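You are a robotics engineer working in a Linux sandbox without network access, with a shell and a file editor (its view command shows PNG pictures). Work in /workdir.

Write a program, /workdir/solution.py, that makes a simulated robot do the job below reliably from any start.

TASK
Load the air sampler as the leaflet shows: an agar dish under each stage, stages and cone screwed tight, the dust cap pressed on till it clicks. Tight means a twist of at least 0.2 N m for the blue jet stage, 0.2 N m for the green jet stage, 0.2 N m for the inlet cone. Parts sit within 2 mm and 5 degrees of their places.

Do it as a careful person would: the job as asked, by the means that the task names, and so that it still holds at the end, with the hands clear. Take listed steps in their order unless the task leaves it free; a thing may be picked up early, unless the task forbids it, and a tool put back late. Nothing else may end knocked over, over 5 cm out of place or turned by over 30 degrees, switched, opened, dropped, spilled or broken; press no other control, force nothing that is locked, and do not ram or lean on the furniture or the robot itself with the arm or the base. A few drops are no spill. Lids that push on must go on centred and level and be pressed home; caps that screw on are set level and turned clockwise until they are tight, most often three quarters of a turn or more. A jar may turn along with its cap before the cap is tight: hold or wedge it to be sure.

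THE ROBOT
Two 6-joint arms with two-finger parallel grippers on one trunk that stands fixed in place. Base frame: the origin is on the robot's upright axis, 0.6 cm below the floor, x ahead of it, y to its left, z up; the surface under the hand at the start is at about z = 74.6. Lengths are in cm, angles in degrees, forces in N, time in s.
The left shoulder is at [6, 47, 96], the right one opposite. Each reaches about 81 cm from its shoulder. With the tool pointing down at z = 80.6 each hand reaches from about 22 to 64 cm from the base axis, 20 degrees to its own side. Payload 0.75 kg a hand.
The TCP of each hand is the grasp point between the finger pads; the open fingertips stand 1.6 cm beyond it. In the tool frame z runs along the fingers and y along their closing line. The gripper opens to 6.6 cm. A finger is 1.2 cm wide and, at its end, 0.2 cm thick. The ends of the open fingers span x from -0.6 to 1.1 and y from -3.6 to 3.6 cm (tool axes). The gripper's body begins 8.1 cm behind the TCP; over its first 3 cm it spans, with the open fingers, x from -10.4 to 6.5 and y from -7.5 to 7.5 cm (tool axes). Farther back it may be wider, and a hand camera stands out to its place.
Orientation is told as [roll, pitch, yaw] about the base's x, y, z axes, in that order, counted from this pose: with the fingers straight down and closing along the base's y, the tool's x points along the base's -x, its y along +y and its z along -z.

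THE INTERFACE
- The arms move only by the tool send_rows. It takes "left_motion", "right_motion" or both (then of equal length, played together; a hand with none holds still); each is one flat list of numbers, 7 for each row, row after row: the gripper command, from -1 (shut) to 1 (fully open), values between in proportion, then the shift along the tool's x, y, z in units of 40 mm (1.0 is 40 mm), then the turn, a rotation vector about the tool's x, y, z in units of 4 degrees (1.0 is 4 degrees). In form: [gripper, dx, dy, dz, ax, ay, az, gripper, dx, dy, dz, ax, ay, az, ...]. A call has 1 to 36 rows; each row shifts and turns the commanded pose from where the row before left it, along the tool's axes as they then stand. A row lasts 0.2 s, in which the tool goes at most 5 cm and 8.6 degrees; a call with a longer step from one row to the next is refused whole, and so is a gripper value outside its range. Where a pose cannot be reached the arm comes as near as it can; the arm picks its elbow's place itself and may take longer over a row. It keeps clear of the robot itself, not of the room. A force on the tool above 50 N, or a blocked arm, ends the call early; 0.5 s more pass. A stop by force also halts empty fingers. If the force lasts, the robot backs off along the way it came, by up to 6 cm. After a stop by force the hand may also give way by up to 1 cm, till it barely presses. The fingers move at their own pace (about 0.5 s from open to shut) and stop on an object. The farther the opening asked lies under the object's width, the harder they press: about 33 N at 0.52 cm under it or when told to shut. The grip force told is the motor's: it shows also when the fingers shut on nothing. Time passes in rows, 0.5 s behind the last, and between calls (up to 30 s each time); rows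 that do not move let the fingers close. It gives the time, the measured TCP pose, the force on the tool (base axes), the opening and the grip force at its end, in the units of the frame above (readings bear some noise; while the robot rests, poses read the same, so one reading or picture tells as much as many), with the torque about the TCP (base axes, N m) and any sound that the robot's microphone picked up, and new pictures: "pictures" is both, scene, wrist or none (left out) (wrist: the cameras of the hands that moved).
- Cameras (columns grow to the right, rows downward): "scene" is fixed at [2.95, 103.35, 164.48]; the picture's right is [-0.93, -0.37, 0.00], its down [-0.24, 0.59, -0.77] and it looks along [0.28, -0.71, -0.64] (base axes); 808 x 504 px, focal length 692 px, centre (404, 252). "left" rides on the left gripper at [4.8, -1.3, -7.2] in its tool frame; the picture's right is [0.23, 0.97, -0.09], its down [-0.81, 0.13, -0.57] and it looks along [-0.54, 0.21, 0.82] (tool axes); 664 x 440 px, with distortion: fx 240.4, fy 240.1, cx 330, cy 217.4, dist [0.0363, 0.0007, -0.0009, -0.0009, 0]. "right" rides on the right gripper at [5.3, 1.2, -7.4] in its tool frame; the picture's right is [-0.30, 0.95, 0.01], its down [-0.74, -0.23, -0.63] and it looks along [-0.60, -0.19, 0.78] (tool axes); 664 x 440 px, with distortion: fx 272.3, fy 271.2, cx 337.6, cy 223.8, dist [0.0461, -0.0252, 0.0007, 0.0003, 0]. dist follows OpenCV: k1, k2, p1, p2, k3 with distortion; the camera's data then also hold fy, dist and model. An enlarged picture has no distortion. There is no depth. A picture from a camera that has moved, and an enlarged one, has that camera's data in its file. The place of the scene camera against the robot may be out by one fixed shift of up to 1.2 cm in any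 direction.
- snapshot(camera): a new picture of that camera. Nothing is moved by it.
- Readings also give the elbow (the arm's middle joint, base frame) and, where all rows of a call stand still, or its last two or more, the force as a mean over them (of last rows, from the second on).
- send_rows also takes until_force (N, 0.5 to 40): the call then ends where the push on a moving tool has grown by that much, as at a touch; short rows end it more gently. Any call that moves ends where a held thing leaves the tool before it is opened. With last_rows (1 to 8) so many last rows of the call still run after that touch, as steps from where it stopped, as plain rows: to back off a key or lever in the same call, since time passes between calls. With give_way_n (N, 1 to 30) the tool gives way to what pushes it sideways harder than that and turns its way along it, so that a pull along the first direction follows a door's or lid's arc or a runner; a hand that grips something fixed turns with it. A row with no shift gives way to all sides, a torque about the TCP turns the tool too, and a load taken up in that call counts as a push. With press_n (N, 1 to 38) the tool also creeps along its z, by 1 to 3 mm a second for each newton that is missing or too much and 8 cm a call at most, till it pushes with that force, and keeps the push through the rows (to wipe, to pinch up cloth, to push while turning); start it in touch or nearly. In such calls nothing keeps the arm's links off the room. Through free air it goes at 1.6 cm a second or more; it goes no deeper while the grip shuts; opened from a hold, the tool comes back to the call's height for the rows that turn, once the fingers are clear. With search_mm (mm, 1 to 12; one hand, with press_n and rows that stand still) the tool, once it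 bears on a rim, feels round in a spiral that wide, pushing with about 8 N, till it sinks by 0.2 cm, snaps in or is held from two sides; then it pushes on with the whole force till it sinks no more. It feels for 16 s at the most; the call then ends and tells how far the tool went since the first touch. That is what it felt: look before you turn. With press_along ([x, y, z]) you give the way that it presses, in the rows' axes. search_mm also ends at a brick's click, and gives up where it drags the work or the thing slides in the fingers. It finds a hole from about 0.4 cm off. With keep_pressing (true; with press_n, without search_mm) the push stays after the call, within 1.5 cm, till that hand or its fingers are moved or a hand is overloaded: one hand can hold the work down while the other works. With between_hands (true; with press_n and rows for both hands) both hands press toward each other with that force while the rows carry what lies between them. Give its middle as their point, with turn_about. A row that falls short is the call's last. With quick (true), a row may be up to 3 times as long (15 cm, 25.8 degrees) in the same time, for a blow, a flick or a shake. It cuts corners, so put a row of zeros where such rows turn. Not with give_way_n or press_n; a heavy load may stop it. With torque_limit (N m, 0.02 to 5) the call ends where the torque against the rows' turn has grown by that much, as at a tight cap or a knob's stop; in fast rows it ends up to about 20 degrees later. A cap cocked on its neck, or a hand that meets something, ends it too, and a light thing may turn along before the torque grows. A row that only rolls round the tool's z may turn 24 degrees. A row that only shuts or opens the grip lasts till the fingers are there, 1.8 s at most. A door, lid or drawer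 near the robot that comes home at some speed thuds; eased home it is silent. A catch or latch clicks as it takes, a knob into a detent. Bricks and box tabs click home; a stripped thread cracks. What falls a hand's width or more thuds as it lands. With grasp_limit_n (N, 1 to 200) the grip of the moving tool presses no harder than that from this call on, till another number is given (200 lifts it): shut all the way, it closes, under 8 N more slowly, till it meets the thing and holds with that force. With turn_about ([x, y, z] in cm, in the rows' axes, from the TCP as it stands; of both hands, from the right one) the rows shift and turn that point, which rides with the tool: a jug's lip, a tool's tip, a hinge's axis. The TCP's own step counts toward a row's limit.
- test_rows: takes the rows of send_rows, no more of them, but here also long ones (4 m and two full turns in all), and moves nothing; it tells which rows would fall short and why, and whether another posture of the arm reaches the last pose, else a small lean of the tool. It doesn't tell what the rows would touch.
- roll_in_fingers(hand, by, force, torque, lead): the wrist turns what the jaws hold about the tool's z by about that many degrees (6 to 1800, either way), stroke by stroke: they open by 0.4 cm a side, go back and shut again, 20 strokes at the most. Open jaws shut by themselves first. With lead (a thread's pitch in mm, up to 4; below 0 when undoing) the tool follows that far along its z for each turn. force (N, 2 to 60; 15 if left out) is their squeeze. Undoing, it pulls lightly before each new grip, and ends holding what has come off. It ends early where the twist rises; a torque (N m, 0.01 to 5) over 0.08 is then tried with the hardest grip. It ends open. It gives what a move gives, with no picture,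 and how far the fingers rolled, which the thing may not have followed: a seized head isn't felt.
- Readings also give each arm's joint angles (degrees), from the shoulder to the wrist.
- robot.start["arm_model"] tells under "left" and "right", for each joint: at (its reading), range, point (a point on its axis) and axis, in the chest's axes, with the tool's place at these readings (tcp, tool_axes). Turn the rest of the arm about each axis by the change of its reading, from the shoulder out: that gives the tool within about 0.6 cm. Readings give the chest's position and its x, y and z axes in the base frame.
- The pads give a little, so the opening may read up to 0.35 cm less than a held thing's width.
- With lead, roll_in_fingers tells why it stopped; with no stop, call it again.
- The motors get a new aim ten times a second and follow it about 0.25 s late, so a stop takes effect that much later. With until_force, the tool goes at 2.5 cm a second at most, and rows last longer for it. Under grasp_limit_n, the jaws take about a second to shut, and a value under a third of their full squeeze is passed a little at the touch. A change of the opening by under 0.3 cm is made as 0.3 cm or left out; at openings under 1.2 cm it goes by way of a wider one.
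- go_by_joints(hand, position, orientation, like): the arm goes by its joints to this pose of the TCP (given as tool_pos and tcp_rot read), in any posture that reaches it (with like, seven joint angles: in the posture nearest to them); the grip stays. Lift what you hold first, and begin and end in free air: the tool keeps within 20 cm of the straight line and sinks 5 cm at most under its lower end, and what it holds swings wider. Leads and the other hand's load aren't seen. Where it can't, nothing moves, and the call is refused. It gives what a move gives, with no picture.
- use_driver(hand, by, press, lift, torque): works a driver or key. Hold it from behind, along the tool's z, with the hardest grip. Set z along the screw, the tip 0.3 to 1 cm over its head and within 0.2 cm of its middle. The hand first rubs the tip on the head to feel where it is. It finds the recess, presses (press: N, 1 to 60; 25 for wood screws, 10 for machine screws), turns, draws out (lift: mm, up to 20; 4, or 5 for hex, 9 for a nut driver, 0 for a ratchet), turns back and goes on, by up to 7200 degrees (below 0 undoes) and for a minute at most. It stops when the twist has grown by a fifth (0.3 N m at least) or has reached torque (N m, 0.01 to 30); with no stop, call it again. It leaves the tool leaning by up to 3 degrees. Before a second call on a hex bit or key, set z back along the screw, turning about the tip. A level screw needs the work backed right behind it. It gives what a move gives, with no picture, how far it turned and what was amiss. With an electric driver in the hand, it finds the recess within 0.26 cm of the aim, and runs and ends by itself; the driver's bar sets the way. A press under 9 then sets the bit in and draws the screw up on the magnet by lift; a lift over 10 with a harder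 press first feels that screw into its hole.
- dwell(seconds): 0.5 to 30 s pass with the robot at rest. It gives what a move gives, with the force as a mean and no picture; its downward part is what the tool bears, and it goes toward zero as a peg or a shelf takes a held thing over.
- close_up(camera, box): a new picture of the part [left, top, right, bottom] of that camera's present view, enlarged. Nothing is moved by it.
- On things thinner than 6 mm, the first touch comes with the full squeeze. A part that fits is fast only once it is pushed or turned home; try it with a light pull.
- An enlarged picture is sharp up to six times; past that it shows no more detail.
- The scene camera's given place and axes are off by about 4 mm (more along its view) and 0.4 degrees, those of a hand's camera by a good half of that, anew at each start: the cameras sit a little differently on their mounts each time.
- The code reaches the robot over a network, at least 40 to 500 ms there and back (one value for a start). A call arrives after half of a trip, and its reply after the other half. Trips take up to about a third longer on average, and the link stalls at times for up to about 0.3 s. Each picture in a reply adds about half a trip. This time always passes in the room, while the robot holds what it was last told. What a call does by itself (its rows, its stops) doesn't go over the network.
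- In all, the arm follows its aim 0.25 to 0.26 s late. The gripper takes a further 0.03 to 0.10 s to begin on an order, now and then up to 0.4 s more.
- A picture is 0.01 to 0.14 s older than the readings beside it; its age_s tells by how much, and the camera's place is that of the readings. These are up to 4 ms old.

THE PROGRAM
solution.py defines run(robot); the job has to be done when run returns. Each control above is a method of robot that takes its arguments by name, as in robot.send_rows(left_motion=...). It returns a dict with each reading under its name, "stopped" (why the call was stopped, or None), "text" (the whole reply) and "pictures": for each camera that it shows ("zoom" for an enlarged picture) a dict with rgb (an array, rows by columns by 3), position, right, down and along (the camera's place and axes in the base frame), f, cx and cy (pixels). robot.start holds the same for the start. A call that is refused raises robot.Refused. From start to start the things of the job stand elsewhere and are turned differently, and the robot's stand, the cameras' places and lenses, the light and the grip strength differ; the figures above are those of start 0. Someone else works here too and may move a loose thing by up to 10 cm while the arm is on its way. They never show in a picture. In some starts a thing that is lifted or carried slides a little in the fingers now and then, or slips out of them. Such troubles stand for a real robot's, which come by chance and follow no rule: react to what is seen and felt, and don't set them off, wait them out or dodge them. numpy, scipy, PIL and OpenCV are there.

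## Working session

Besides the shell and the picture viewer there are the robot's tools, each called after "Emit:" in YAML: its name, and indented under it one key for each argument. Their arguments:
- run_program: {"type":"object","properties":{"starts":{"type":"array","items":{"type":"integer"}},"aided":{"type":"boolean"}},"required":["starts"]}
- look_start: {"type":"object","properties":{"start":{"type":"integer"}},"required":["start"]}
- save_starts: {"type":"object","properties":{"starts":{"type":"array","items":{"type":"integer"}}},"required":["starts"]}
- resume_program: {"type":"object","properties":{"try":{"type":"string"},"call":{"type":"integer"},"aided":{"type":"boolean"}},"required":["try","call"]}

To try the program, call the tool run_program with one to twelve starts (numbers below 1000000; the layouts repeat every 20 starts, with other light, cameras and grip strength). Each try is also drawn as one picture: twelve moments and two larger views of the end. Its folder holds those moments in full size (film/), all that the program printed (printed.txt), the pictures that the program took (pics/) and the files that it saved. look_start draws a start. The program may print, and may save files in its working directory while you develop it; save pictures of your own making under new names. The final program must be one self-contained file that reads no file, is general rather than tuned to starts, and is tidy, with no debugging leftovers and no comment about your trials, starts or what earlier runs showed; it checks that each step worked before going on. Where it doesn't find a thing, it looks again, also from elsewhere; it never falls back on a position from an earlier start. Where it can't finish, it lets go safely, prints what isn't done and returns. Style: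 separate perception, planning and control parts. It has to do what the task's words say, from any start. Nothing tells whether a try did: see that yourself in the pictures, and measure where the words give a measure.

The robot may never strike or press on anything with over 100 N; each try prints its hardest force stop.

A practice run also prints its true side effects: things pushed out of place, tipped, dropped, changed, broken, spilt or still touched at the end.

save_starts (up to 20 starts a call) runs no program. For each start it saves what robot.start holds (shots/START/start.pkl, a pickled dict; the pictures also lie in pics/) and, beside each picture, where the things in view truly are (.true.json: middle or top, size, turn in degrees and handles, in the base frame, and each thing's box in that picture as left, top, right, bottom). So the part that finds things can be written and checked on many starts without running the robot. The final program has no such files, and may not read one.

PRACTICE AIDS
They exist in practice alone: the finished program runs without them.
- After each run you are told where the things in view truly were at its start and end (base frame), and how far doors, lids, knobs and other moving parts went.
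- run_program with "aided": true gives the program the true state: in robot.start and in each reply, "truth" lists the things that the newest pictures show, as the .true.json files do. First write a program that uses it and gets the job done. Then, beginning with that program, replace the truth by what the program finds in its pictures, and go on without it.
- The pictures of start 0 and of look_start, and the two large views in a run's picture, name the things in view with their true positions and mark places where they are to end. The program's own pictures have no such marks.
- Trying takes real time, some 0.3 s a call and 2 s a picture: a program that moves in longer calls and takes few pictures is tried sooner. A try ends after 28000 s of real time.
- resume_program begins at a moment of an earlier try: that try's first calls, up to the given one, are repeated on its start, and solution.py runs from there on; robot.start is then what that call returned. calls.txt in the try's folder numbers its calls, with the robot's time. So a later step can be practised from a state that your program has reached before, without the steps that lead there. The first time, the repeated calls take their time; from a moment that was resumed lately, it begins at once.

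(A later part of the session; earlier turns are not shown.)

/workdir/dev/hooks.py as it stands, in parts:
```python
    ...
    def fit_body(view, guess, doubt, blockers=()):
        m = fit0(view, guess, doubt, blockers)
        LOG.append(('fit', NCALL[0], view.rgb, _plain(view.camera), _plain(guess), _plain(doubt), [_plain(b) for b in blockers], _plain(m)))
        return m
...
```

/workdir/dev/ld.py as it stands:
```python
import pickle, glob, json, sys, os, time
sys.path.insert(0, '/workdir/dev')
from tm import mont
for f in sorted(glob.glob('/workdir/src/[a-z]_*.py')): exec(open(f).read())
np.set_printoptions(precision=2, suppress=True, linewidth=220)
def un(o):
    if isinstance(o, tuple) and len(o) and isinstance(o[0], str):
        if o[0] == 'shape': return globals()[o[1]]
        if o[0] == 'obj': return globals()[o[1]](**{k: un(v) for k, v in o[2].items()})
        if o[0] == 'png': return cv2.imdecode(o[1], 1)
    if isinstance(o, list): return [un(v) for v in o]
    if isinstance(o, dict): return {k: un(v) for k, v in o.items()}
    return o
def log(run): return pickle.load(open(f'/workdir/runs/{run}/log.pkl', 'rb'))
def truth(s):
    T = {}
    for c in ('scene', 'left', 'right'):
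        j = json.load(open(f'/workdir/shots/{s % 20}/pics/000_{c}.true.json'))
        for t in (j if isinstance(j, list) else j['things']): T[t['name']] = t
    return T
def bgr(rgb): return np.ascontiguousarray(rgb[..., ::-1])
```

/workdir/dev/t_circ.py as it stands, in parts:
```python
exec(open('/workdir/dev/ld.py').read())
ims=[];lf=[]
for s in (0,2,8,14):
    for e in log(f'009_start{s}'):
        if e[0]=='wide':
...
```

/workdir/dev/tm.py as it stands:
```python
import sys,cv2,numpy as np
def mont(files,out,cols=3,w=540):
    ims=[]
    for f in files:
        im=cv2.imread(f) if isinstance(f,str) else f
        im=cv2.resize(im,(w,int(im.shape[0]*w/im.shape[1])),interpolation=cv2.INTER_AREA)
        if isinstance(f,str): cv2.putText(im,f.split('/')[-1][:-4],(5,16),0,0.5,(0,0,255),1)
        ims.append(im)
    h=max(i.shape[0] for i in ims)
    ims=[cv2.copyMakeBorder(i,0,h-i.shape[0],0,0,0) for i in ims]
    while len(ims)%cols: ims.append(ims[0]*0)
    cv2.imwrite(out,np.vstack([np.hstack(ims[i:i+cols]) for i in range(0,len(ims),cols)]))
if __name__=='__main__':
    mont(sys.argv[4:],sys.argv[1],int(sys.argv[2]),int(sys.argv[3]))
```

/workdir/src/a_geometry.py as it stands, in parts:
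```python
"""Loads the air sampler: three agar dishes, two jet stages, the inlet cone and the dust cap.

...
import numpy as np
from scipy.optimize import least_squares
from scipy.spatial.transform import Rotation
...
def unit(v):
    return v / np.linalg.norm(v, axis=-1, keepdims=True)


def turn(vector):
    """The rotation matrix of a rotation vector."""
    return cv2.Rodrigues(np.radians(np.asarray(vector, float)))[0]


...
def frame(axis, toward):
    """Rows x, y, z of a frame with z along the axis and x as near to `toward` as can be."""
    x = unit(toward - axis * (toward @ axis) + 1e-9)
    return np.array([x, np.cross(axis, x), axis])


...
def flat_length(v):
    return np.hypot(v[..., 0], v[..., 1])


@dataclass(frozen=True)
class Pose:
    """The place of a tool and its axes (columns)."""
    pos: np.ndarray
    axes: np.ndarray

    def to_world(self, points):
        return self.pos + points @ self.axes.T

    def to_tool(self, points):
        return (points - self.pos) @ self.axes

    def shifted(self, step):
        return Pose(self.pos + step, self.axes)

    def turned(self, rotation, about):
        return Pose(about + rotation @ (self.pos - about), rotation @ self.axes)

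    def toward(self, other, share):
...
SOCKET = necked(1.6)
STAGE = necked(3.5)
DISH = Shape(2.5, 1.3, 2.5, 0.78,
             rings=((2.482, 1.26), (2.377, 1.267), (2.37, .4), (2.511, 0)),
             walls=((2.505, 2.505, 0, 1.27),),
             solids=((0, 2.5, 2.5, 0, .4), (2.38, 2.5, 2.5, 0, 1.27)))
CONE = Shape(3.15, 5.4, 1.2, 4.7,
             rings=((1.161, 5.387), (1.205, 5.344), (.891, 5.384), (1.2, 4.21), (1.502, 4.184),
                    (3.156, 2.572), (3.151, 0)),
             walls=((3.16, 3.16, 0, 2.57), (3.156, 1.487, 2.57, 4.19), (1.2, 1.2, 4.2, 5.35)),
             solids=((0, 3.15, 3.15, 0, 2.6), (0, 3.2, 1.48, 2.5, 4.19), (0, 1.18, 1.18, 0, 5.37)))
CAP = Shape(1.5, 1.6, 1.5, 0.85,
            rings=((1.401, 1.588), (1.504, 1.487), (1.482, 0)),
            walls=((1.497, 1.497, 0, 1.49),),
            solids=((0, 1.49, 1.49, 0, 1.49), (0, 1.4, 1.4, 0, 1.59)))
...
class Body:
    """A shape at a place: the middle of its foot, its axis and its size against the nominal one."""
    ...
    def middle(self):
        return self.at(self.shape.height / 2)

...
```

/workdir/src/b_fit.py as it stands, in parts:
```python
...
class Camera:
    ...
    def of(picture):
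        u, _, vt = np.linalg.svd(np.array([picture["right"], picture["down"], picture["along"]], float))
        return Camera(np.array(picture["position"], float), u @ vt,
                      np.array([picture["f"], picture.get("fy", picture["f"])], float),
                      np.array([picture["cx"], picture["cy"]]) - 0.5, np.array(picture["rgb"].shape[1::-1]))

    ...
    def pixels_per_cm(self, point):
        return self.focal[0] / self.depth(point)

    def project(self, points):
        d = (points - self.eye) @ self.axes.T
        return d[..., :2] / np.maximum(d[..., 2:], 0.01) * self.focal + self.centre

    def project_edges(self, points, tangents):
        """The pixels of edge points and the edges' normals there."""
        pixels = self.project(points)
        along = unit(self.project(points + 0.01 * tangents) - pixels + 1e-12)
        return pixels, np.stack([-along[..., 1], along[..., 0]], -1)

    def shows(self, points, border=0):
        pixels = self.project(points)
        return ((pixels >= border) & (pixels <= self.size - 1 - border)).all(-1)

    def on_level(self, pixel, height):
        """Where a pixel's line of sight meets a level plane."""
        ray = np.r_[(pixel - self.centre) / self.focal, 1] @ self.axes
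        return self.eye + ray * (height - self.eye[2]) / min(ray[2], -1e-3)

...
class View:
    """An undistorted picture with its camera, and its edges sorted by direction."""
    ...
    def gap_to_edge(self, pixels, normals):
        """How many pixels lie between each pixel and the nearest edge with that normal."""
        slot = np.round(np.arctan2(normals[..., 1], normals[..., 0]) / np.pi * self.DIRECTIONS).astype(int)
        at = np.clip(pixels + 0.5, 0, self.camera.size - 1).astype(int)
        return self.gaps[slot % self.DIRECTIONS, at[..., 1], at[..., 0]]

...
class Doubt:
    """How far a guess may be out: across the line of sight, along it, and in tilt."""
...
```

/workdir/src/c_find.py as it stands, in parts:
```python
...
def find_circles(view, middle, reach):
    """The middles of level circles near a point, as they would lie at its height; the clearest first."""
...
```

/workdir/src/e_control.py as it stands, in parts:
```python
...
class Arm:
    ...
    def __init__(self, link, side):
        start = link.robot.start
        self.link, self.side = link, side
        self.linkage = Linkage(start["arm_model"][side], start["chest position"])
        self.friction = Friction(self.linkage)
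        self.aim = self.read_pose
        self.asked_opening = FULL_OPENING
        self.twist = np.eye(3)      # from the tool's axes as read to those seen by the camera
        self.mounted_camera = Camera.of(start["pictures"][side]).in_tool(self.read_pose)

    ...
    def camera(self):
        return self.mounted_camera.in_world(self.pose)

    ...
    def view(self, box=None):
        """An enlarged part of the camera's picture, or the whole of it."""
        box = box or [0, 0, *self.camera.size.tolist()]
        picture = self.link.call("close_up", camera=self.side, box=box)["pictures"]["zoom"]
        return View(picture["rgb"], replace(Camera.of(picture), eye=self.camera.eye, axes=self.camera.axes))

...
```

View /workdir/view/a.png

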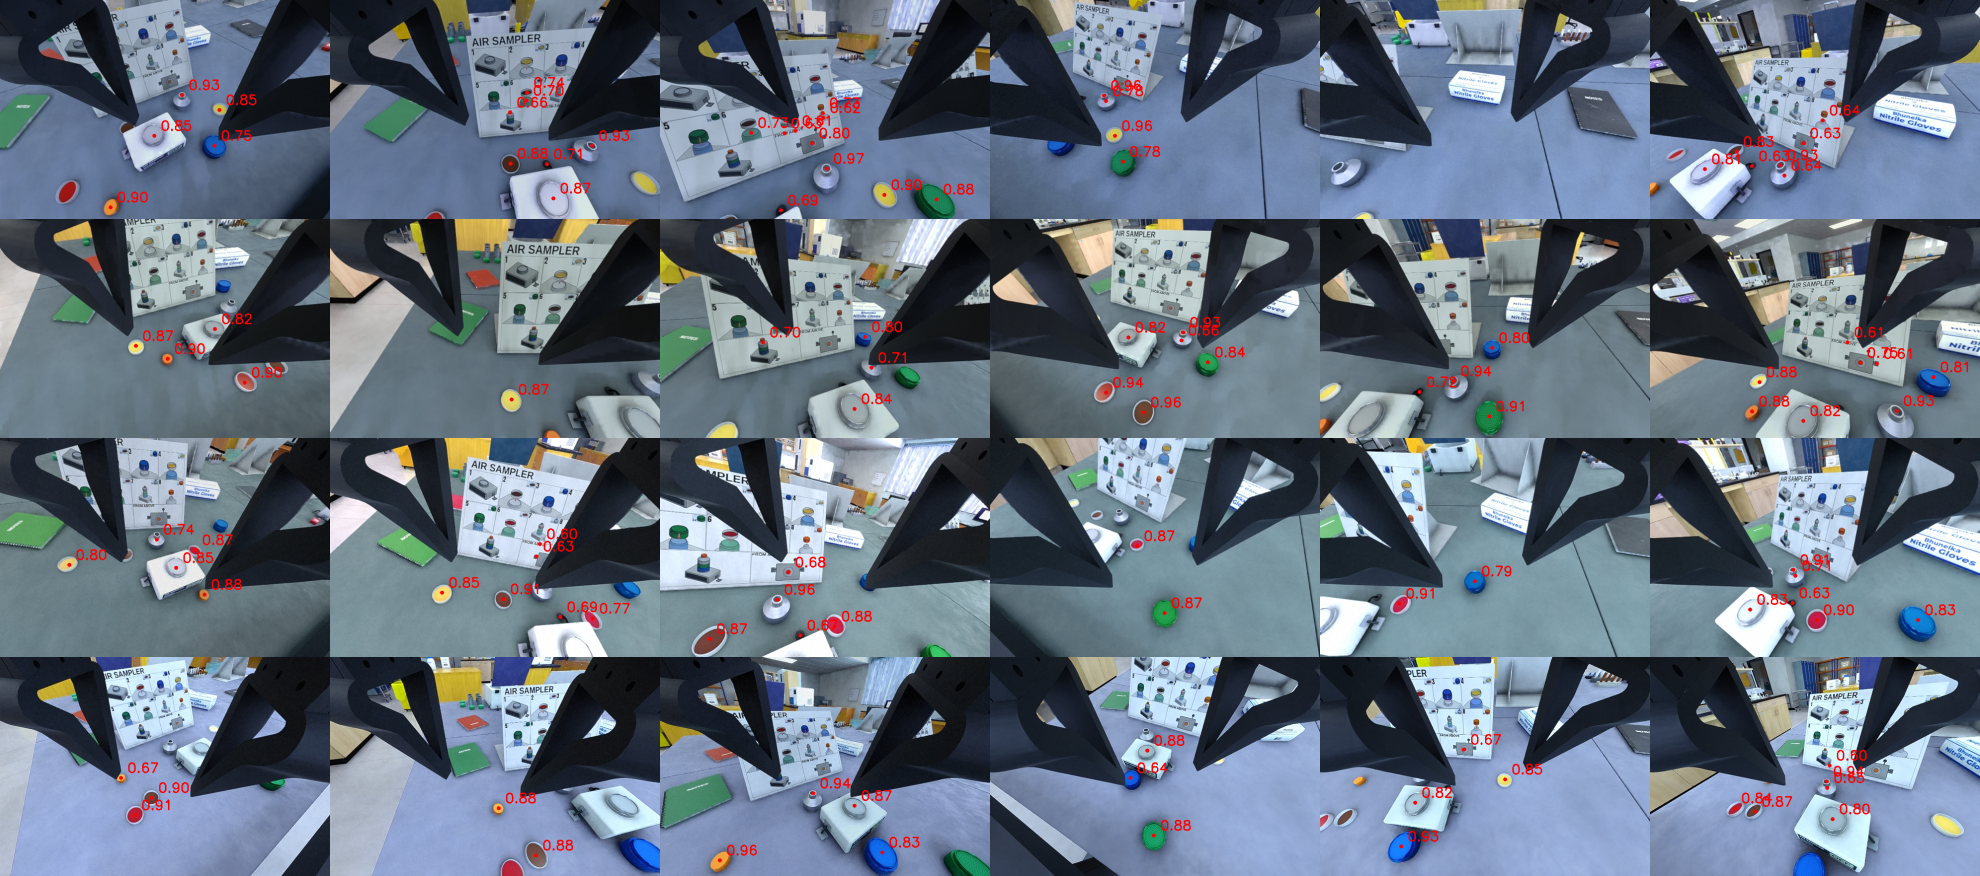

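View /workdir/view/b.png

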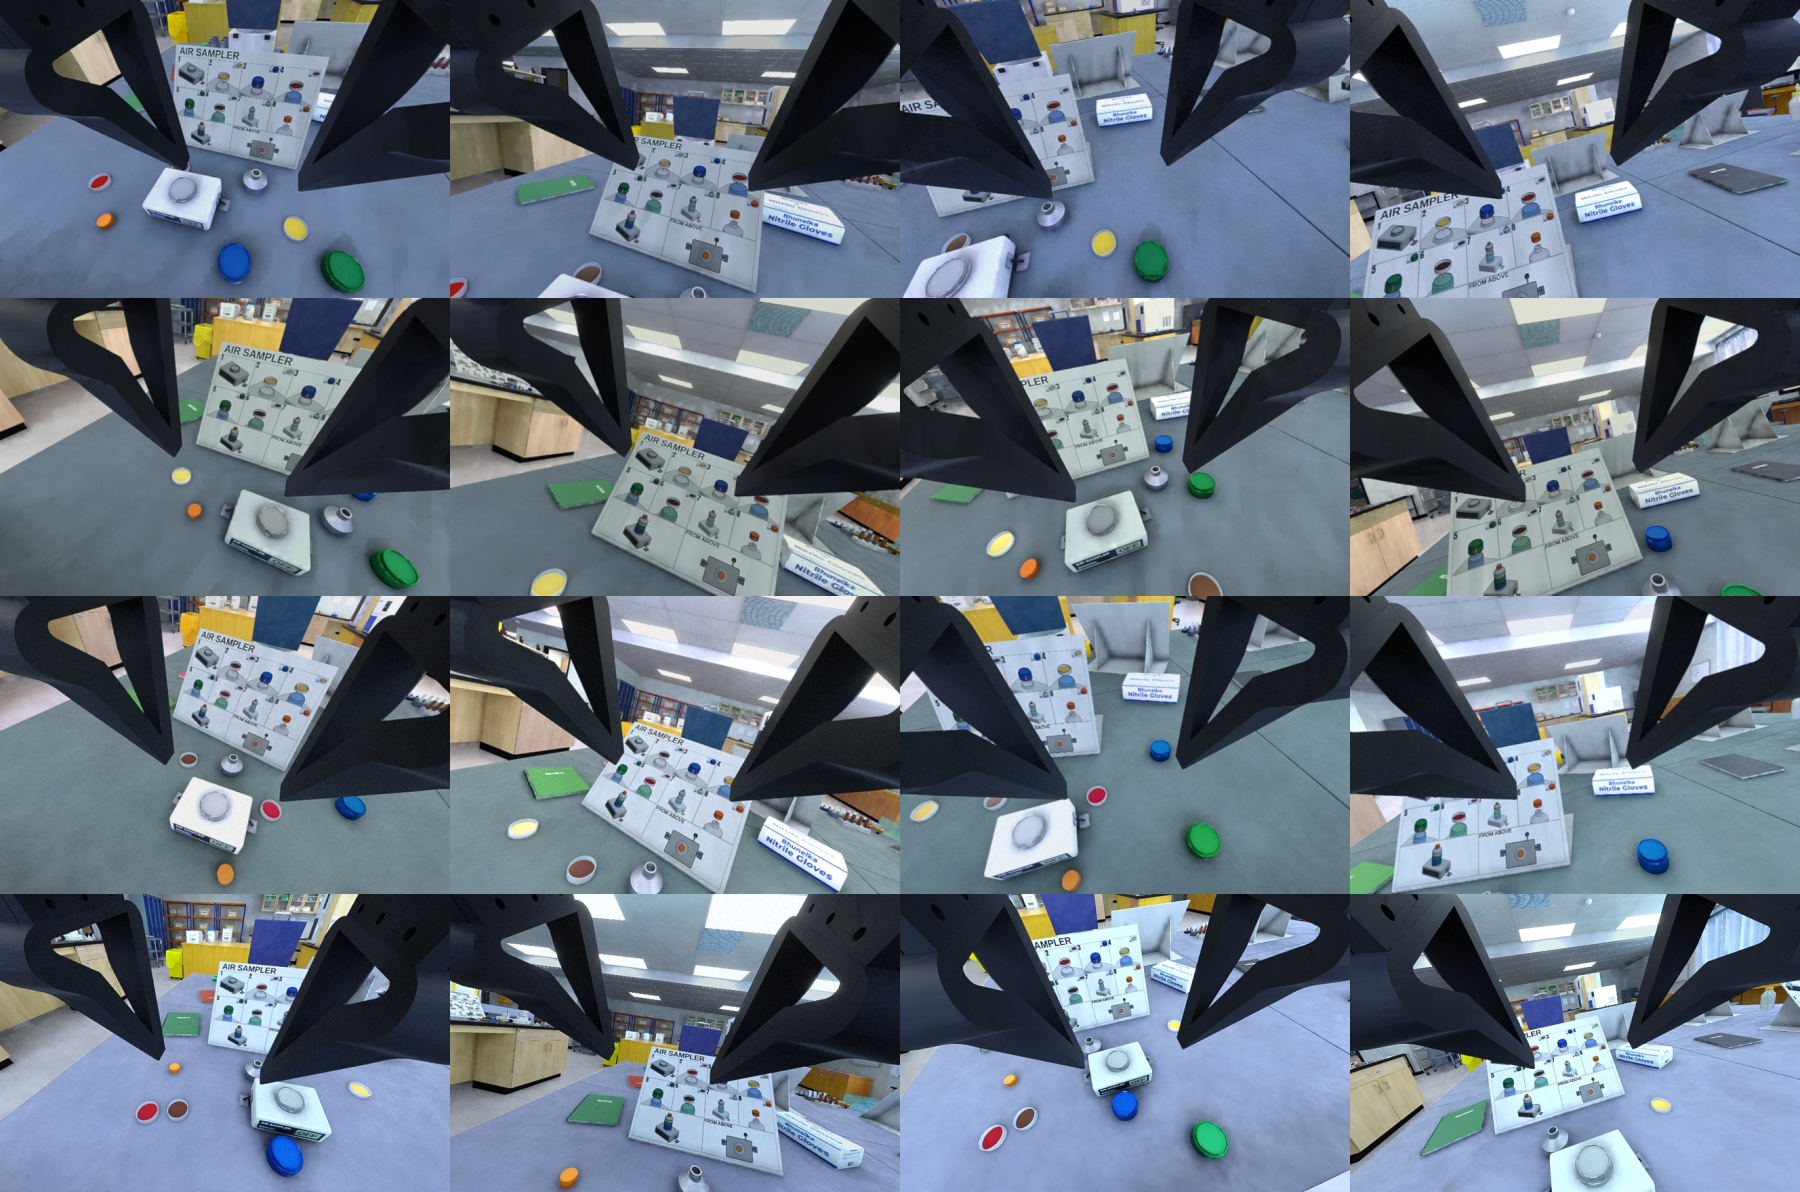

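```bash
cd /workdir && cat > dev/t_leaf0.py <<'E'
exec(open('/workdir/dev/ld.py').read())
def S(s):
    T=truth(s); return np.mean([T['inlet cone']['size'][0]/6.3,T['inlet cone']['size'][2]/5.4,T['blue jet stage']['size'][0]/6.3,T['red agar dish']['size'][0]/5])
print([round(S(s),3) for s in range(20)])
def patch(v,o,r,d,w,h,den):
    u,t=np.meshgrid(np.arange(int(w*den))/den,np.arange(int(h*den))/den)
    src=v.camera.project(o+u[...,None]*r+t[...,None]*d).astype(np.float32)
    return bgr(cv2.remap(v.rgb,src,None,cv2.INTER_CUBIC))
st=pickle.load(open('shots/0/start.pkl','rb')); p=st['pictures']['scene']
e=[e for e in log('009_start0') if e[0]=='leaf'][1]
ims=[]
for v in (View(p['rgb'],Camera.of(p)),View(e[2],un(e[3]))):
    R=turn(-6*Z); up=R@turn(35*Y)@Z; right=R@-Y; c=np.array([72.3,12.8,87.05])
    im=patch(v,c-23*right+18*up,right,-up,46,36,20)
    for k in range(0,46,5): cv2.line(im,(k*20,0),(k*20,8),(0,0,255)); cv2.line(im,(0,k*20),(8,k*20),(0,0,255))
    ims.append(im)
cv2.imwrite('view/a.png',np.hstack(ims))
ims=[]
for s,k in ((0,0),(8,0),(14,5),(2,3)):
    e=[e for e in log(f'009_start{s}') if e[0]=='wide'][k]; v=View(e[2],un(e[3]))
    ms=[fit_body(v,Body(SOCKET,v.camera.on_level(v.camera.project(c),81.3)-1.3*Z,Z,S(s)),Doubt(1,3,3)) for c,sc in find_circles(v,e[4],26)]
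    m=min(ms,key=lambda m:flat_length(m.body.foot-{0:[45,19,0],8:[48,8,0],14:[51,-9,0],2:[50,-3,0]}[s])); print(m.quality,m.body.foot)
    sc=S(s); ims.append(patch(v,m.body.foot+sc*np.array([11,14,0]),-Y*sc,-X*sc,28,22,16))
cv2.imwrite('view/b.png',np.hstack(ims))
E
python3 dev/t_leaf0.py
```

```text
[np.float64(0.957), np.float64(1.065), np.float64(1.018), np.float64(1.078), np.float64(0.947), np.float64(1.018), np.float64(1.078), np.float64(1.0), np.float64(0.965), np.float64(1.043), np.float64(1.065), np.float64(0.992), np.float64(1.0), np.float64(0.939), np.float64(1.03), np.float64(1.065), np.float64(1.026), np.float64(0.957), np.float64(1.0), np.float64(1.053)]
0.8268359020852222 [46.95 22.4  79.66]
0.825187969924812 [46.87 11.26 79.4 ]
0.8878504672897196 [53.96 -8.33 79.55]
0.7725490196078432 [47.27 -1.93 78.38]
```

View /workdir/view/a.png

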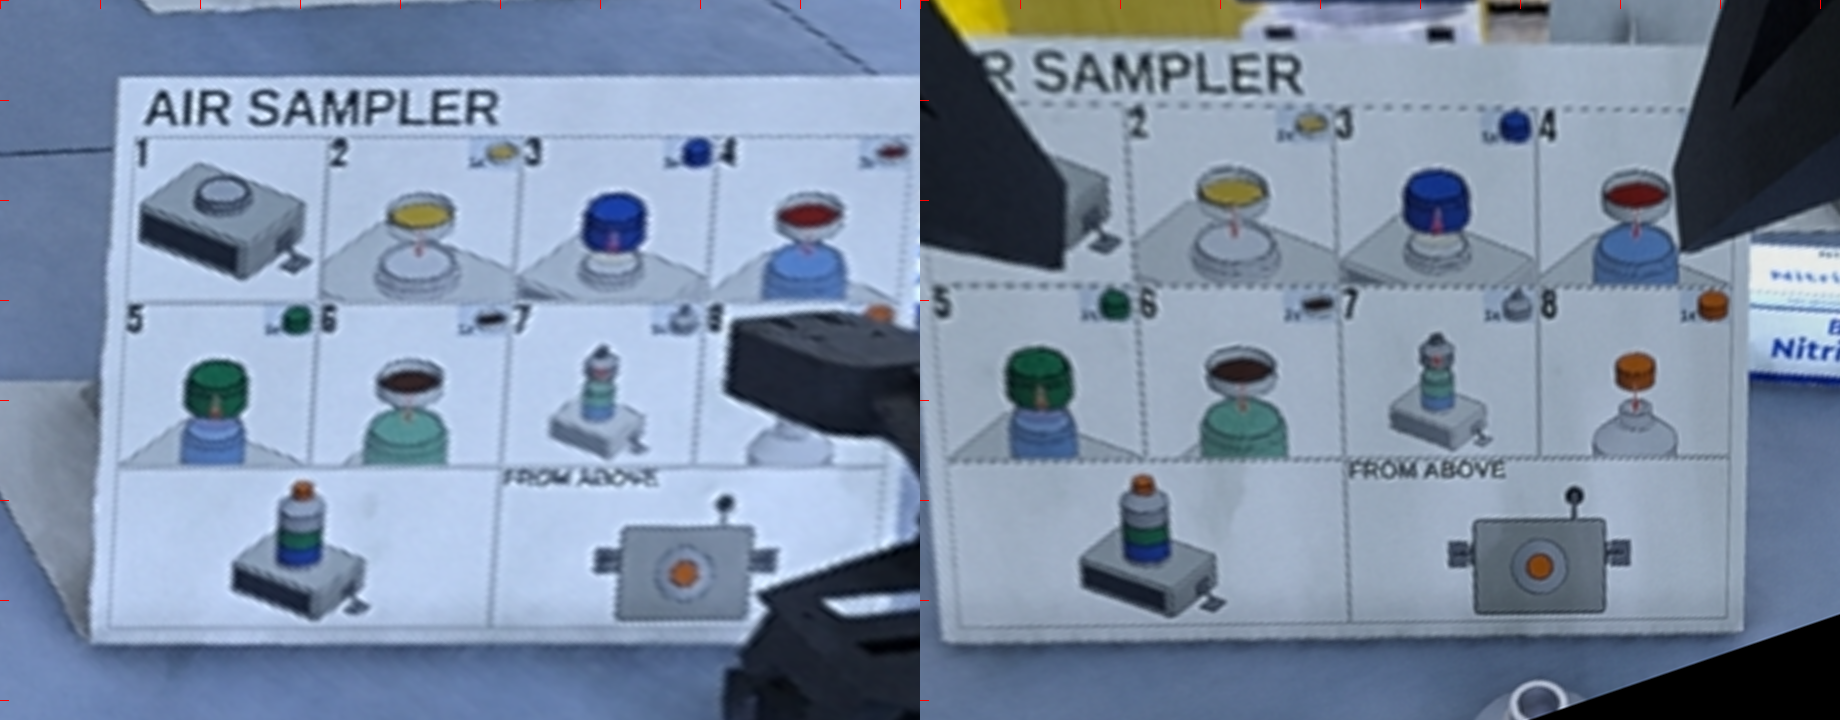

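View /workdir/view/b.png

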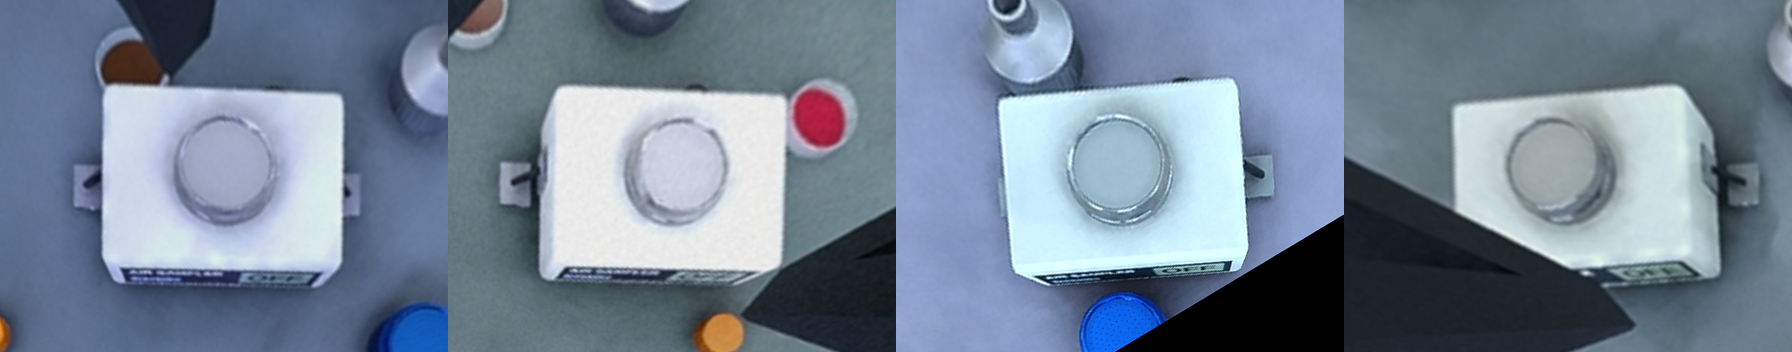

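```bash
cd /workdir && cat > dev/t_col.py <<'E'
exec(open('/workdir/dev/ld.py').read())
D={}
for s in (0,2,3,4,7,8,9,10,14,15,19,6):
    T=truth(s)
    for e in log(f'009_start{s}'):
        if e[0]=='wide':
            v=View(e[2],un(e[3]))
            for c,sc in find_circles(v,e[4],26):
                n=min(T,key=lambda n:flat_length(c-T[n]['centre']))
                if flat_length(c-T[n]['centre'])>3 or sc<.72: continue
                t=np.linspace(0,2*np.pi,40); ring=np.c_[np.cos(t),np.sin(t),0*t]
                def col(P):
                    P=P[v.camera.shows(P)]; p=v.camera.project(P).round().astype(int); return np.median(v.rgb[p[:,1],p[:,0]],0)
                a=col(np.vstack([c+r*ring for r in (.3,.6,.9)])); w=np.median(v.rgb[:130].reshape(-1,3),0)
                D.setdefault(n,[]).append((s,*a,*w))
im=np.full((500,1000,3),255,np.uint8)
for n,d in D.items():
    d=np.array(d); c=d[:,1:4]/d[:,4:]; A=c@[1,-.5,-.5]; B=c@[0,.866,-.866]
    hue=np.degrees(np.arctan2(B,A)); ch=np.hypot(A,B); sat=ch/c.max(1)
    print(n,len(d),'hue',np.percentile(hue,[0,10,50,90,100]),'chroma',np.percentile(ch,[0,10,50,90,100]),'sat',np.percentile(sat,[0,10,50,90,100]))
    if 'dish' in n or 'cap' in n:
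        for h,x,y,r in zip(hue,ch,sat,d):
            col={'r':(0,0,255),'b':(0,0,0),'y':(0,200,200),'o':(0,128,255)}[n[0]]
            cv2.circle(im,(int(100+6*h),int(490-200*x)),3,col,-1); cv2.circle(im,(int(600+6*h),int(490-450*y)),3,col,-1)
print(d[::4,4:]); cv2.imwrite('view/a.png',im)
E
python3 dev/t_col.py
```

```text
orange dust cap 22 hue [14.23 17.41 24.42 29.88 33.52] chroma [0.92 0.99 1.44 1.89 2.05] sat [0.58 0.61 0.66 0.78 0.81]
blue jet stage 29 hue [-159.86 -157.24 -153.02 -146.59 -144.3 ] chroma [0.64 0.67 1.01 1.21 1.48] sat [0.66 0.73 0.78 0.83 0.88]
inlet cone 20 hue [-172.35  -83.01  -15.     73.86  166.11] chroma [0.01 0.03 0.04 0.18 0.33] sat [0.03 0.03 0.06 0.11 0.17]
brown agar dish 22 hue [ 6.37  7.37 14.88 18.84 30.7 ] chroma [0.38 0.39 0.47 0.54 0.7 ] sat [0.32 0.39 0.55 0.66 0.68]
yellow agar dish 20 hue [34.39 36.32 41.85 46.64 47.54] chroma [0.6  0.86 1.31 1.41 1.63] sat [0.38 0.51 0.59 0.68 0.68]
green jet stage 11 hue [134.84 136.56 141.64 145.21 151.7 ] chroma [0.61 0.67 0.81 0.94 1.19] sat [0.64 0.65 0.68 0.78 0.81]
red agar dish 23 hue [-10.5   -9.5   -7.08   2.2    6.97] chroma [0.6  0.91 1.27 1.42 1.5 ] sat [0.41 0.61 0.8  0.83 0.89]
[[101. 119. 129.]
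 [154. 163. 214.]
 [126. 151. 158.]
 [135. 160. 160.]
 [139. 159. 199.]
 [160. 161. 199.]]
```

View /workdir/view/a.png

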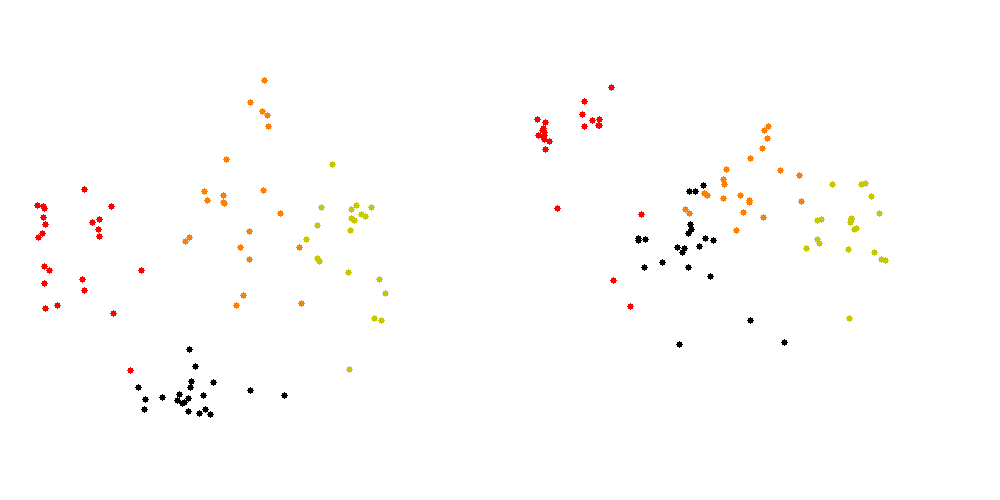

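```bash
cd /workdir && cat >> src/a_geometry.py <<'E'
@dataclass(frozen=True)
class Leaflet:
    """The leaning board, by the middle of its lower edge, the way it faces away from us, and its size."""
    foot: np.ndarray
    heading: float
    scale: float
    WIDTH, HEIGHT, LEAN = 40.0, 28.3, 30.0
    COLUMNS = np.linspace(-19.4, 19.4, 5)
    ROWS = np.array([25.3, 17.05, 8.8, 0.7])

    @property
    def axes(self):
        """Rows: to the right, up the board, and out of its face."""
        return (turn(self.heading * Z) @ turn(self.LEAN * Y) @ np.array([-Y, Z, -X]).T).T

    def panel(self, number):
        """Where a numbered panel shows its new part, across and up the board."""
        row, column = divmod(number - 1, 4)
        return np.array([self.COLUMNS[column:column + 2].mean(), self.ROWS[row] - 3.9])

    def at(self, spots):
        return self.foot + self.scale * spots @ self.axes[:2]

    def outline(self, spacing):
        """Points and tangents of the board's edges and of the lines between its panels."""
        left, right = -self.WIDTH / 2, self.WIDTH / 2
        lines = [[(left, v), (right, v)] for v in (0, *self.ROWS[:3], self.HEIGHT)]
        lines += [[(u, 0), (u, self.HEIGHT)] for u in (left, right)]
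        lines += [[(u, self.ROWS[2 if u else 3]), (u, self.ROWS[0])] for u in self.COLUMNS[1:4]]
        points, tangents = [], []
        for start, end in self.at(np.array(lines)):
            points.append(np.linspace(start, end, 3 + int(np.linalg.norm(end - start) / spacing))[1:-1])
            tangents.append(np.tile(unit(end - start), (len(points[-1]), 1)))
        return np.vstack(points), np.vstack(tangents)

    def hides(self, point, eye):
        start, end = (np.array([eye, point]) - self.foot) @ self.axes.T / self.scale
        return end[2] < 0 and abs(start[0] + (end - start)[0] * start[2] / (start - end)[2]) < self.WIDTH / 2


E
cat > src/c_find.py <<'E'
@dataclass(frozen=True)
class Kind:
    """What tells a part from the others, and how hard it is gripped."""
    shape: Shape
    hue: float
    chroma: float
    grip_force: float


PARTS = {"red agar dish": Kind(DISH, -4, 1.1, 9), "brown agar dish": Kind(DISH, 15, 0.47, 9),
         "yellow agar dish": Kind(DISH, 43, 1.15, 9), "blue jet stage": Kind(STAGE, -150, 0.95, 16),
         "green jet stage": Kind(STAGE, 142, 0.8, 16), "inlet cone": Kind(CONE, 0, 0, 25),
         "dust cap": Kind(CAP, 24, 1.4, 12)}


def tint_at(view, points, grey):
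    """The colour at some points against a grey, as a complex number: its angle is the hue."""
    columns, rows = np.clip(view.camera.project(points) + 0.5, 0, view.camera.size - 1).astype(int).T
    return np.median(view.rgb[rows, columns], axis=0) / grey @ np.exp(2j * np.pi * np.arange(3) / 3)


def disc(radius):
    """Points spread evenly over a disc in the plane."""
    k = np.arange(80)
    return radius * np.sqrt(k / 80)[:, None] * np.c_[np.cos(2.4 * k), np.sin(2.4 * k)]


def tint_of(view, body, grey):
    face = body.at(0.4 if body.shape is DISH else body.shape.height - 0.2)
    return tint_at(view, face + disc(0.65 * body.radius) @ frame(body.axis, X)[:2], grey)


def tint_mismatch(tint, kind):
    if kind.chroma == 0:
        return (abs(tint) / 0.1) ** 2
    miss = np.log(tint / kind.chroma * np.exp(-1j * np.radians(kind.hue)) + 1e-6)
    return (miss.real / 0.3) ** 2 + (np.degrees(miss.imag) / 9) ** 2


def assign(names, samples):
    """Gives each name the index of the sample (a shape and a tint) that suits it, if one does."""
    worst = 25.0
    costs = np.full((len(names), len(samples)), worst)
    for (row, name), (column, (shape, tint)) in itertools.product(enumerate(names), enumerate(samples)):
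        if shape is PARTS[name].shape:
            costs[row, column] = min(tint_mismatch(tint, PARTS[name]), worst)
    return {names[row]: column for row, column in zip(*linear_sum_assignment(costs)) if costs[row, column] < worst}


def rectify(view, camera):
    """The picture as another camera at the same place would show it."""
    pixels = np.stack(np.meshgrid(*map(np.arange, camera.size)), -1)
    rays = np.dstack([(pixels - camera.centre) / camera.focal, np.ones(pixels.shape[:2])]) @ camera.axes
    source = view.camera.project(camera.eye + rays).astype(np.float32)
    return View(cv2.remap(view.rgb, source, None, cv2.INTER_CUBIC, borderValue=(255, 255, 255)), camera)


def find_circles(view, middle, reach):
    """The middles of level circles near a point, as they would lie at its height; the clearest first."""
    density, border = 7, 40
    eye, side = view.camera.eye, int(2 * reach * density)
    above = Camera(eye, np.diag([1.0, -1, -1]), np.full(2, density * (eye - middle)[2]),
                   side / 2 + border + density * (eye - middle)[:2] * [1, -1], np.full(2, side + 2 * border))
    nearness = 1 / (1 + (rectify(view, above).gaps / 1.3) ** 2)
    score = np.zeros((side, side), np.float32)
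    for radius in np.arange(6, border - 2, 0.7):
        total = np.zeros_like(score)
        for k in range(2 * View.DIRECTIONS):
            angle = np.pi * k / View.DIRECTIONS
            left, top = (border + int(round(radius * f(angle))) for f in (np.cos, np.sin))
            total += nearness[k % View.DIRECTIONS, top:top + side, left:left + side]
        score = np.maximum(score, total / (2 * View.DIRECTIONS))
    circles = []
    while score.max() > 0.62 and len(circles) < 14:
        pixel = cv2.minMaxLoc(score)[3]
        circles.append(above.on_level(np.array(pixel) + border, middle[2]))
        cv2.circle(score, pixel, int(3.2 * density), 0, -1)
    return circles


def identify(view, middle, scale, blockers):
    """The upright body that best explains a circle; the size in the picture tells its distance."""
    best = None
    for shape, circle_height in ((DISH, 1.0), (STAGE, 3.0), (CAP, 1.4), (CONE, 3.8), (SOCKET, 1.4)):
        rise = circle_height + (Sampler.HEIGHT if shape is SOCKET else 1.5) - 1.5
        circle = view.camera.on_level(view.camera.project(middle), middle[2] + rise)
        match = fit_body(view, Body(shape, circle - circle_height * Z, Z, scale), Doubt(1.8, 7, 4), blockers)
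        best = match if best is None or match.quality > best.quality else best
    return best


def fit_housing(view, socket):
    """The sampler round a socket, turned so that its top edges lie on those of the picture."""
    def score(sampler):
        points, tangents = sampler.top_edges()
        gaps = view.gap_to_edge(*view.camera.project_edges(points, tangents))
        return np.mean(1 / (1 + (gaps / (0.3 * view.camera.pixels_per_cm(socket.foot))) ** 2))

    return max((Sampler(socket, heading) for heading in range(-90, 90)), key=score)


def find_leaflet(view, table):
    """The leaflet whose lines lie best on the picture's edges, and the share of them that does."""
    camera, random, ranked = view.camera, np.random.default_rng(0), []
    places = np.stack(np.meshgrid(np.arange(50, 90), np.arange(-45, 45), [table]), -1).reshape(-1, 3)
    for heading, scale in itertools.product(range(-24, 25, 4), (0.93, 1.0, 1.07, 1.14)):
        points, tangents = Leaflet(np.zeros(3), heading, scale).outline(5)
        gaps = view.gap_to_edge(*camera.project_edges(places[:, None] + points, tangents))
        scores = (1 / (1 + (gaps / 4) ** 2)).mean(1)
        ranked.append((scores.max(), *places[scores.argmax()], heading, scale))

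    def score(values, tolerance):
        points, tangents = Leaflet(values[:3], *values[3:]).outline(2)
        return np.mean(1 / (1 + (view.gap_to_edge(*camera.project_edges(points, tangents)) / tolerance) ** 2))

    def refine(values):
        for spread in np.geomspace(1.5, 0.1, 6):
            tries = values + random.normal(size=(40, 5)) * spread * [.6, .6, .5, 2.5, .02]
            values = max([values, *tries], key=lambda v: score(v, 1.5 + 2 * spread))
        return values

    best = max((refine(np.array(row[1:])) for row in sorted(ranked)[-3:]), key=lambda v: score(v, 2))
    return Leaflet(best[:3], *best[3:]), score(best, 2)


def read_leaflet(view, leaflet):
    """The parts in the order of the leaflet's panels, or None if a panel can't be made out."""
    panels = {2: DISH, 3: STAGE, 4: DISH, 5: STAGE, 6: DISH}
    paper = leaflet.at(np.vstack([leaflet.panel(n) + (-3, 0) + disc(0.7) for n in panels]))
    columns, rows = np.clip(view.camera.project(paper), 0, view.camera.size - 1).astype(int).T
    grey = 0.45 * np.median(view.rgb[rows, columns], axis=0)
    samples = [(shape, tint_at(view, leaflet.at(leaflet.panel(n) + disc(1) * (1, 0.35)), grey))
               for n, shape in panels.items()]
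    found = assign(list(PARTS), samples)
    if len(found) == len(panels):
        return [*sorted(found, key=found.get), "inlet cone", "dust cap"]
    return None


E
python3 - <<'E'
s=open('/workdir/src/a_geometry.py').read()
s=s.replace("from scipy.optimize import least_squares","from scipy.optimize import least_squares, linear_sum_assignment")
s=s.replace('''@dataclass(frozen=True)
class Leaflet:''','''
@dataclass(frozen=True)
class Sampler:
    """The clamped housing under the socket; its heading points away from its display."""
    socket: Body
    heading: float
    HEIGHT, HALF_DEPTH, HALF_WIDTH = 6.0, 5.5, 7.5

    def top_edges(self):
        corners = np.array([(1, 1, 0), (1, -1, 0), (-1, -1, 0), (-1, 1, 0)]) * [self.HALF_DEPTH, self.HALF_WIDTH, 0]
        corners = self.socket.foot + self.socket.scale * corners @ turn(self.heading * Z).T
        sides = np.roll(corners, 1, axis=0) - corners
        points = corners + np.linspace(0.1, 0.9, 12)[:, None, None] * sides
        return points.reshape(-1, 3), np.tile(unit(sides), (12, 1))


@dataclass(frozen=True)
class Leaflet:''')
open('/workdir/src/a_geometry.py','w').write(s)
s=open('/workdir/src/b_fit.py').read().rstrip()+'\n\n\n'; open('/workdir/src/b_fit.py','w').write(s)
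E
cat > dev/t_leaf.py <<'E'
exec(open('/workdir/dev/ld.py').read())
ims=[]
a0=assign
def assign(n,s):
    print(' '.join('%4.0f/%.2f'%(np.degrees(np.angle(t)),abs(t)) for _,t in s),end=' '); return a0(n,s)
for s in (0,2,3,4,7,8,9,10,14,15,19,6):
    for k,e in enumerate([e for e in log(f'009_start{s}') if e[0]=='leaf']):
        if k%2: continue
        v=View(e[2],un(e[3])); t=time.time(); L,q=find_leaflet(v,74.)
        print(s,k,'%.1fs %.2f'%(time.time()-t,q),L.foot.round(),'%.0f %.2f'%(L.heading,L.scale),end=' '); o=read_leaflet(v,L); print(o and ''.join(n[:2] for n in o[:5]))
        im=bgr(e[2])
        for p in v.camera.project(L.outline(2)[0]): cv2.circle(im,tuple(p.round().astype(int).tolist()),1,(0,0,255),-1)
        for n in range(2,7): cv2.circle(im,tuple(v.camera.project(L.at(L.panel(n))).round().astype(int).tolist()),1,(255,255,255),-1)
        ims.append(np.ascontiguousarray(im[::-1,::-1][:300,130:530]))
mont(ims,'view/a.png',6,330)
E
python3 dev/t_leaf.py
```

```text
0 0 1.8s 0.73 [65. 17. 75.] -8 1.01   47/1.04 -138/0.93    1/0.89  158/0.60    3/0.20 yeblregrbr
0 2 1.8s 0.43 [ 78. -14.  74.] 14 1.12 -159/0.08 -154/0.08 -173/0.04  -12/0.01   32/0.01 None
2 0 1.7s 0.67 [68.  4. 73.] -2 1.12   40/0.91 -142/0.76 -131/0.11  145/0.44   -3/0.18 None
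2 2 1.6s 0.53 [ 69. -18.  75.] 2 1.06   -7/0.67 -130/0.08 -147/0.17  -52/0.08   16/0.93 None
3 0 1.6s 0.44 [86.  2. 73.] -0 0.96 -136/0.38  -11/0.04  128/0.00   -7/1.23  180/0.06 None
3 2 1.6s 0.76 [ 68. -10.  74.] -5 1.10  -32/0.26 -145/1.34   36/1.09  155/0.66  -19/0.98 None
4 0 1.6s 0.41 [89.  8. 74.] -21 1.00  178/0.61  175/0.29  143/0.29    0/1.30 -146/0.45 None
4 2 1.7s 0.77 [ 64. -18.  74.] -9 0.99   -6/0.80 -140/0.93  -15/0.20  156/0.62   44/0.96 reblbrgrye
7 0 1.7s 0.64 [76.  8. 73.] -5 1.04   40/1.07 -144/1.07   -9/0.88  144/0.51   -8/0.21 yeblregrbr
7 2 1.6s 0.51 [ 71. -11.  74.] -14 1.06  -11/0.79   50/0.07  169/0.07  145/0.13   15/1.06 None
8 0 1.7s 0.77 [76. 18. 74.] -18 1.18   -3/0.26 -145/1.07   42/1.21  152/0.46   -7/0.93 brblyegrre
8 2 1.7s 0.40 [69. -5. 74.] -14 1.14   43/1.46 -151/0.05 -153/0.14  -59/0.14   19/1.50 None
9 0 1.7s 0.50 [73. 14. 74.] 8 0.98   -1/1.36 -139/0.18   -2/0.98  149/0.13 -174/0.14 None
9 2 1.7s 0.61 [ 77. -14.  74.] 17 1.00 -137/1.03  -11/0.14 -157/0.09   50/0.85  169/0.21 None
10 0 1.7s 0.49 [80.  5. 74.] -7 1.17 -161/0.10    4/0.23 -141/1.12  167/0.09  148/0.62 None
10 2 1.6s 0.70 [75. -2. 73.] -19 1.10    6/0.26 -136/0.80   43/1.14  152/0.39   -4/0.84 brblyegrre
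14 0 1.6s 0.57 [90.  1. 74.] 2 0.89   70/0.03   68/0.04 -100/0.02   73/0.03 -136/0.09 None
14 2 1.6s 0.63 [79. -4. 74.] 7 1.17    2/1.03 -134/1.32   48/1.18 -132/0.11    3/0.23 None
15 0 1.6s 0.64 [70. -0. 75.] 2 1.08    1/0.83 -140/0.95 -112/0.01  152/0.54   11/0.22 None
15 2 1.6s 0.64 [74. -5. 74.] -0 1.17    2/0.88 -138/1.13   47/1.13 -144/0.11  -27/0.04 None
19 0 1.6s 0.45 [72.  5. 74.] -0 0.99  121/0.05   94/0.31   -6/1.03  164/0.16 -177/0.15 None
19 2 1.6s 0.81 [ 76. -13.  73.] 1 1.08  -11/0.81 -140/0.78   45/0.69  148/0.63  -15/0.21 reblyegrbr
6 0 1.7s 0.78 [70. 16. 74.] 2 0.98  -16/0.85 -146/0.98  -13/0.27  144/0.54   35/1.17 reblbrgrye
6 2 1.6s 0.43 [ 84. -18.  74.] 2 1.16 -157/0.07 -167/0.00   22/1.61 -156/1.08   25/0.07 None
```

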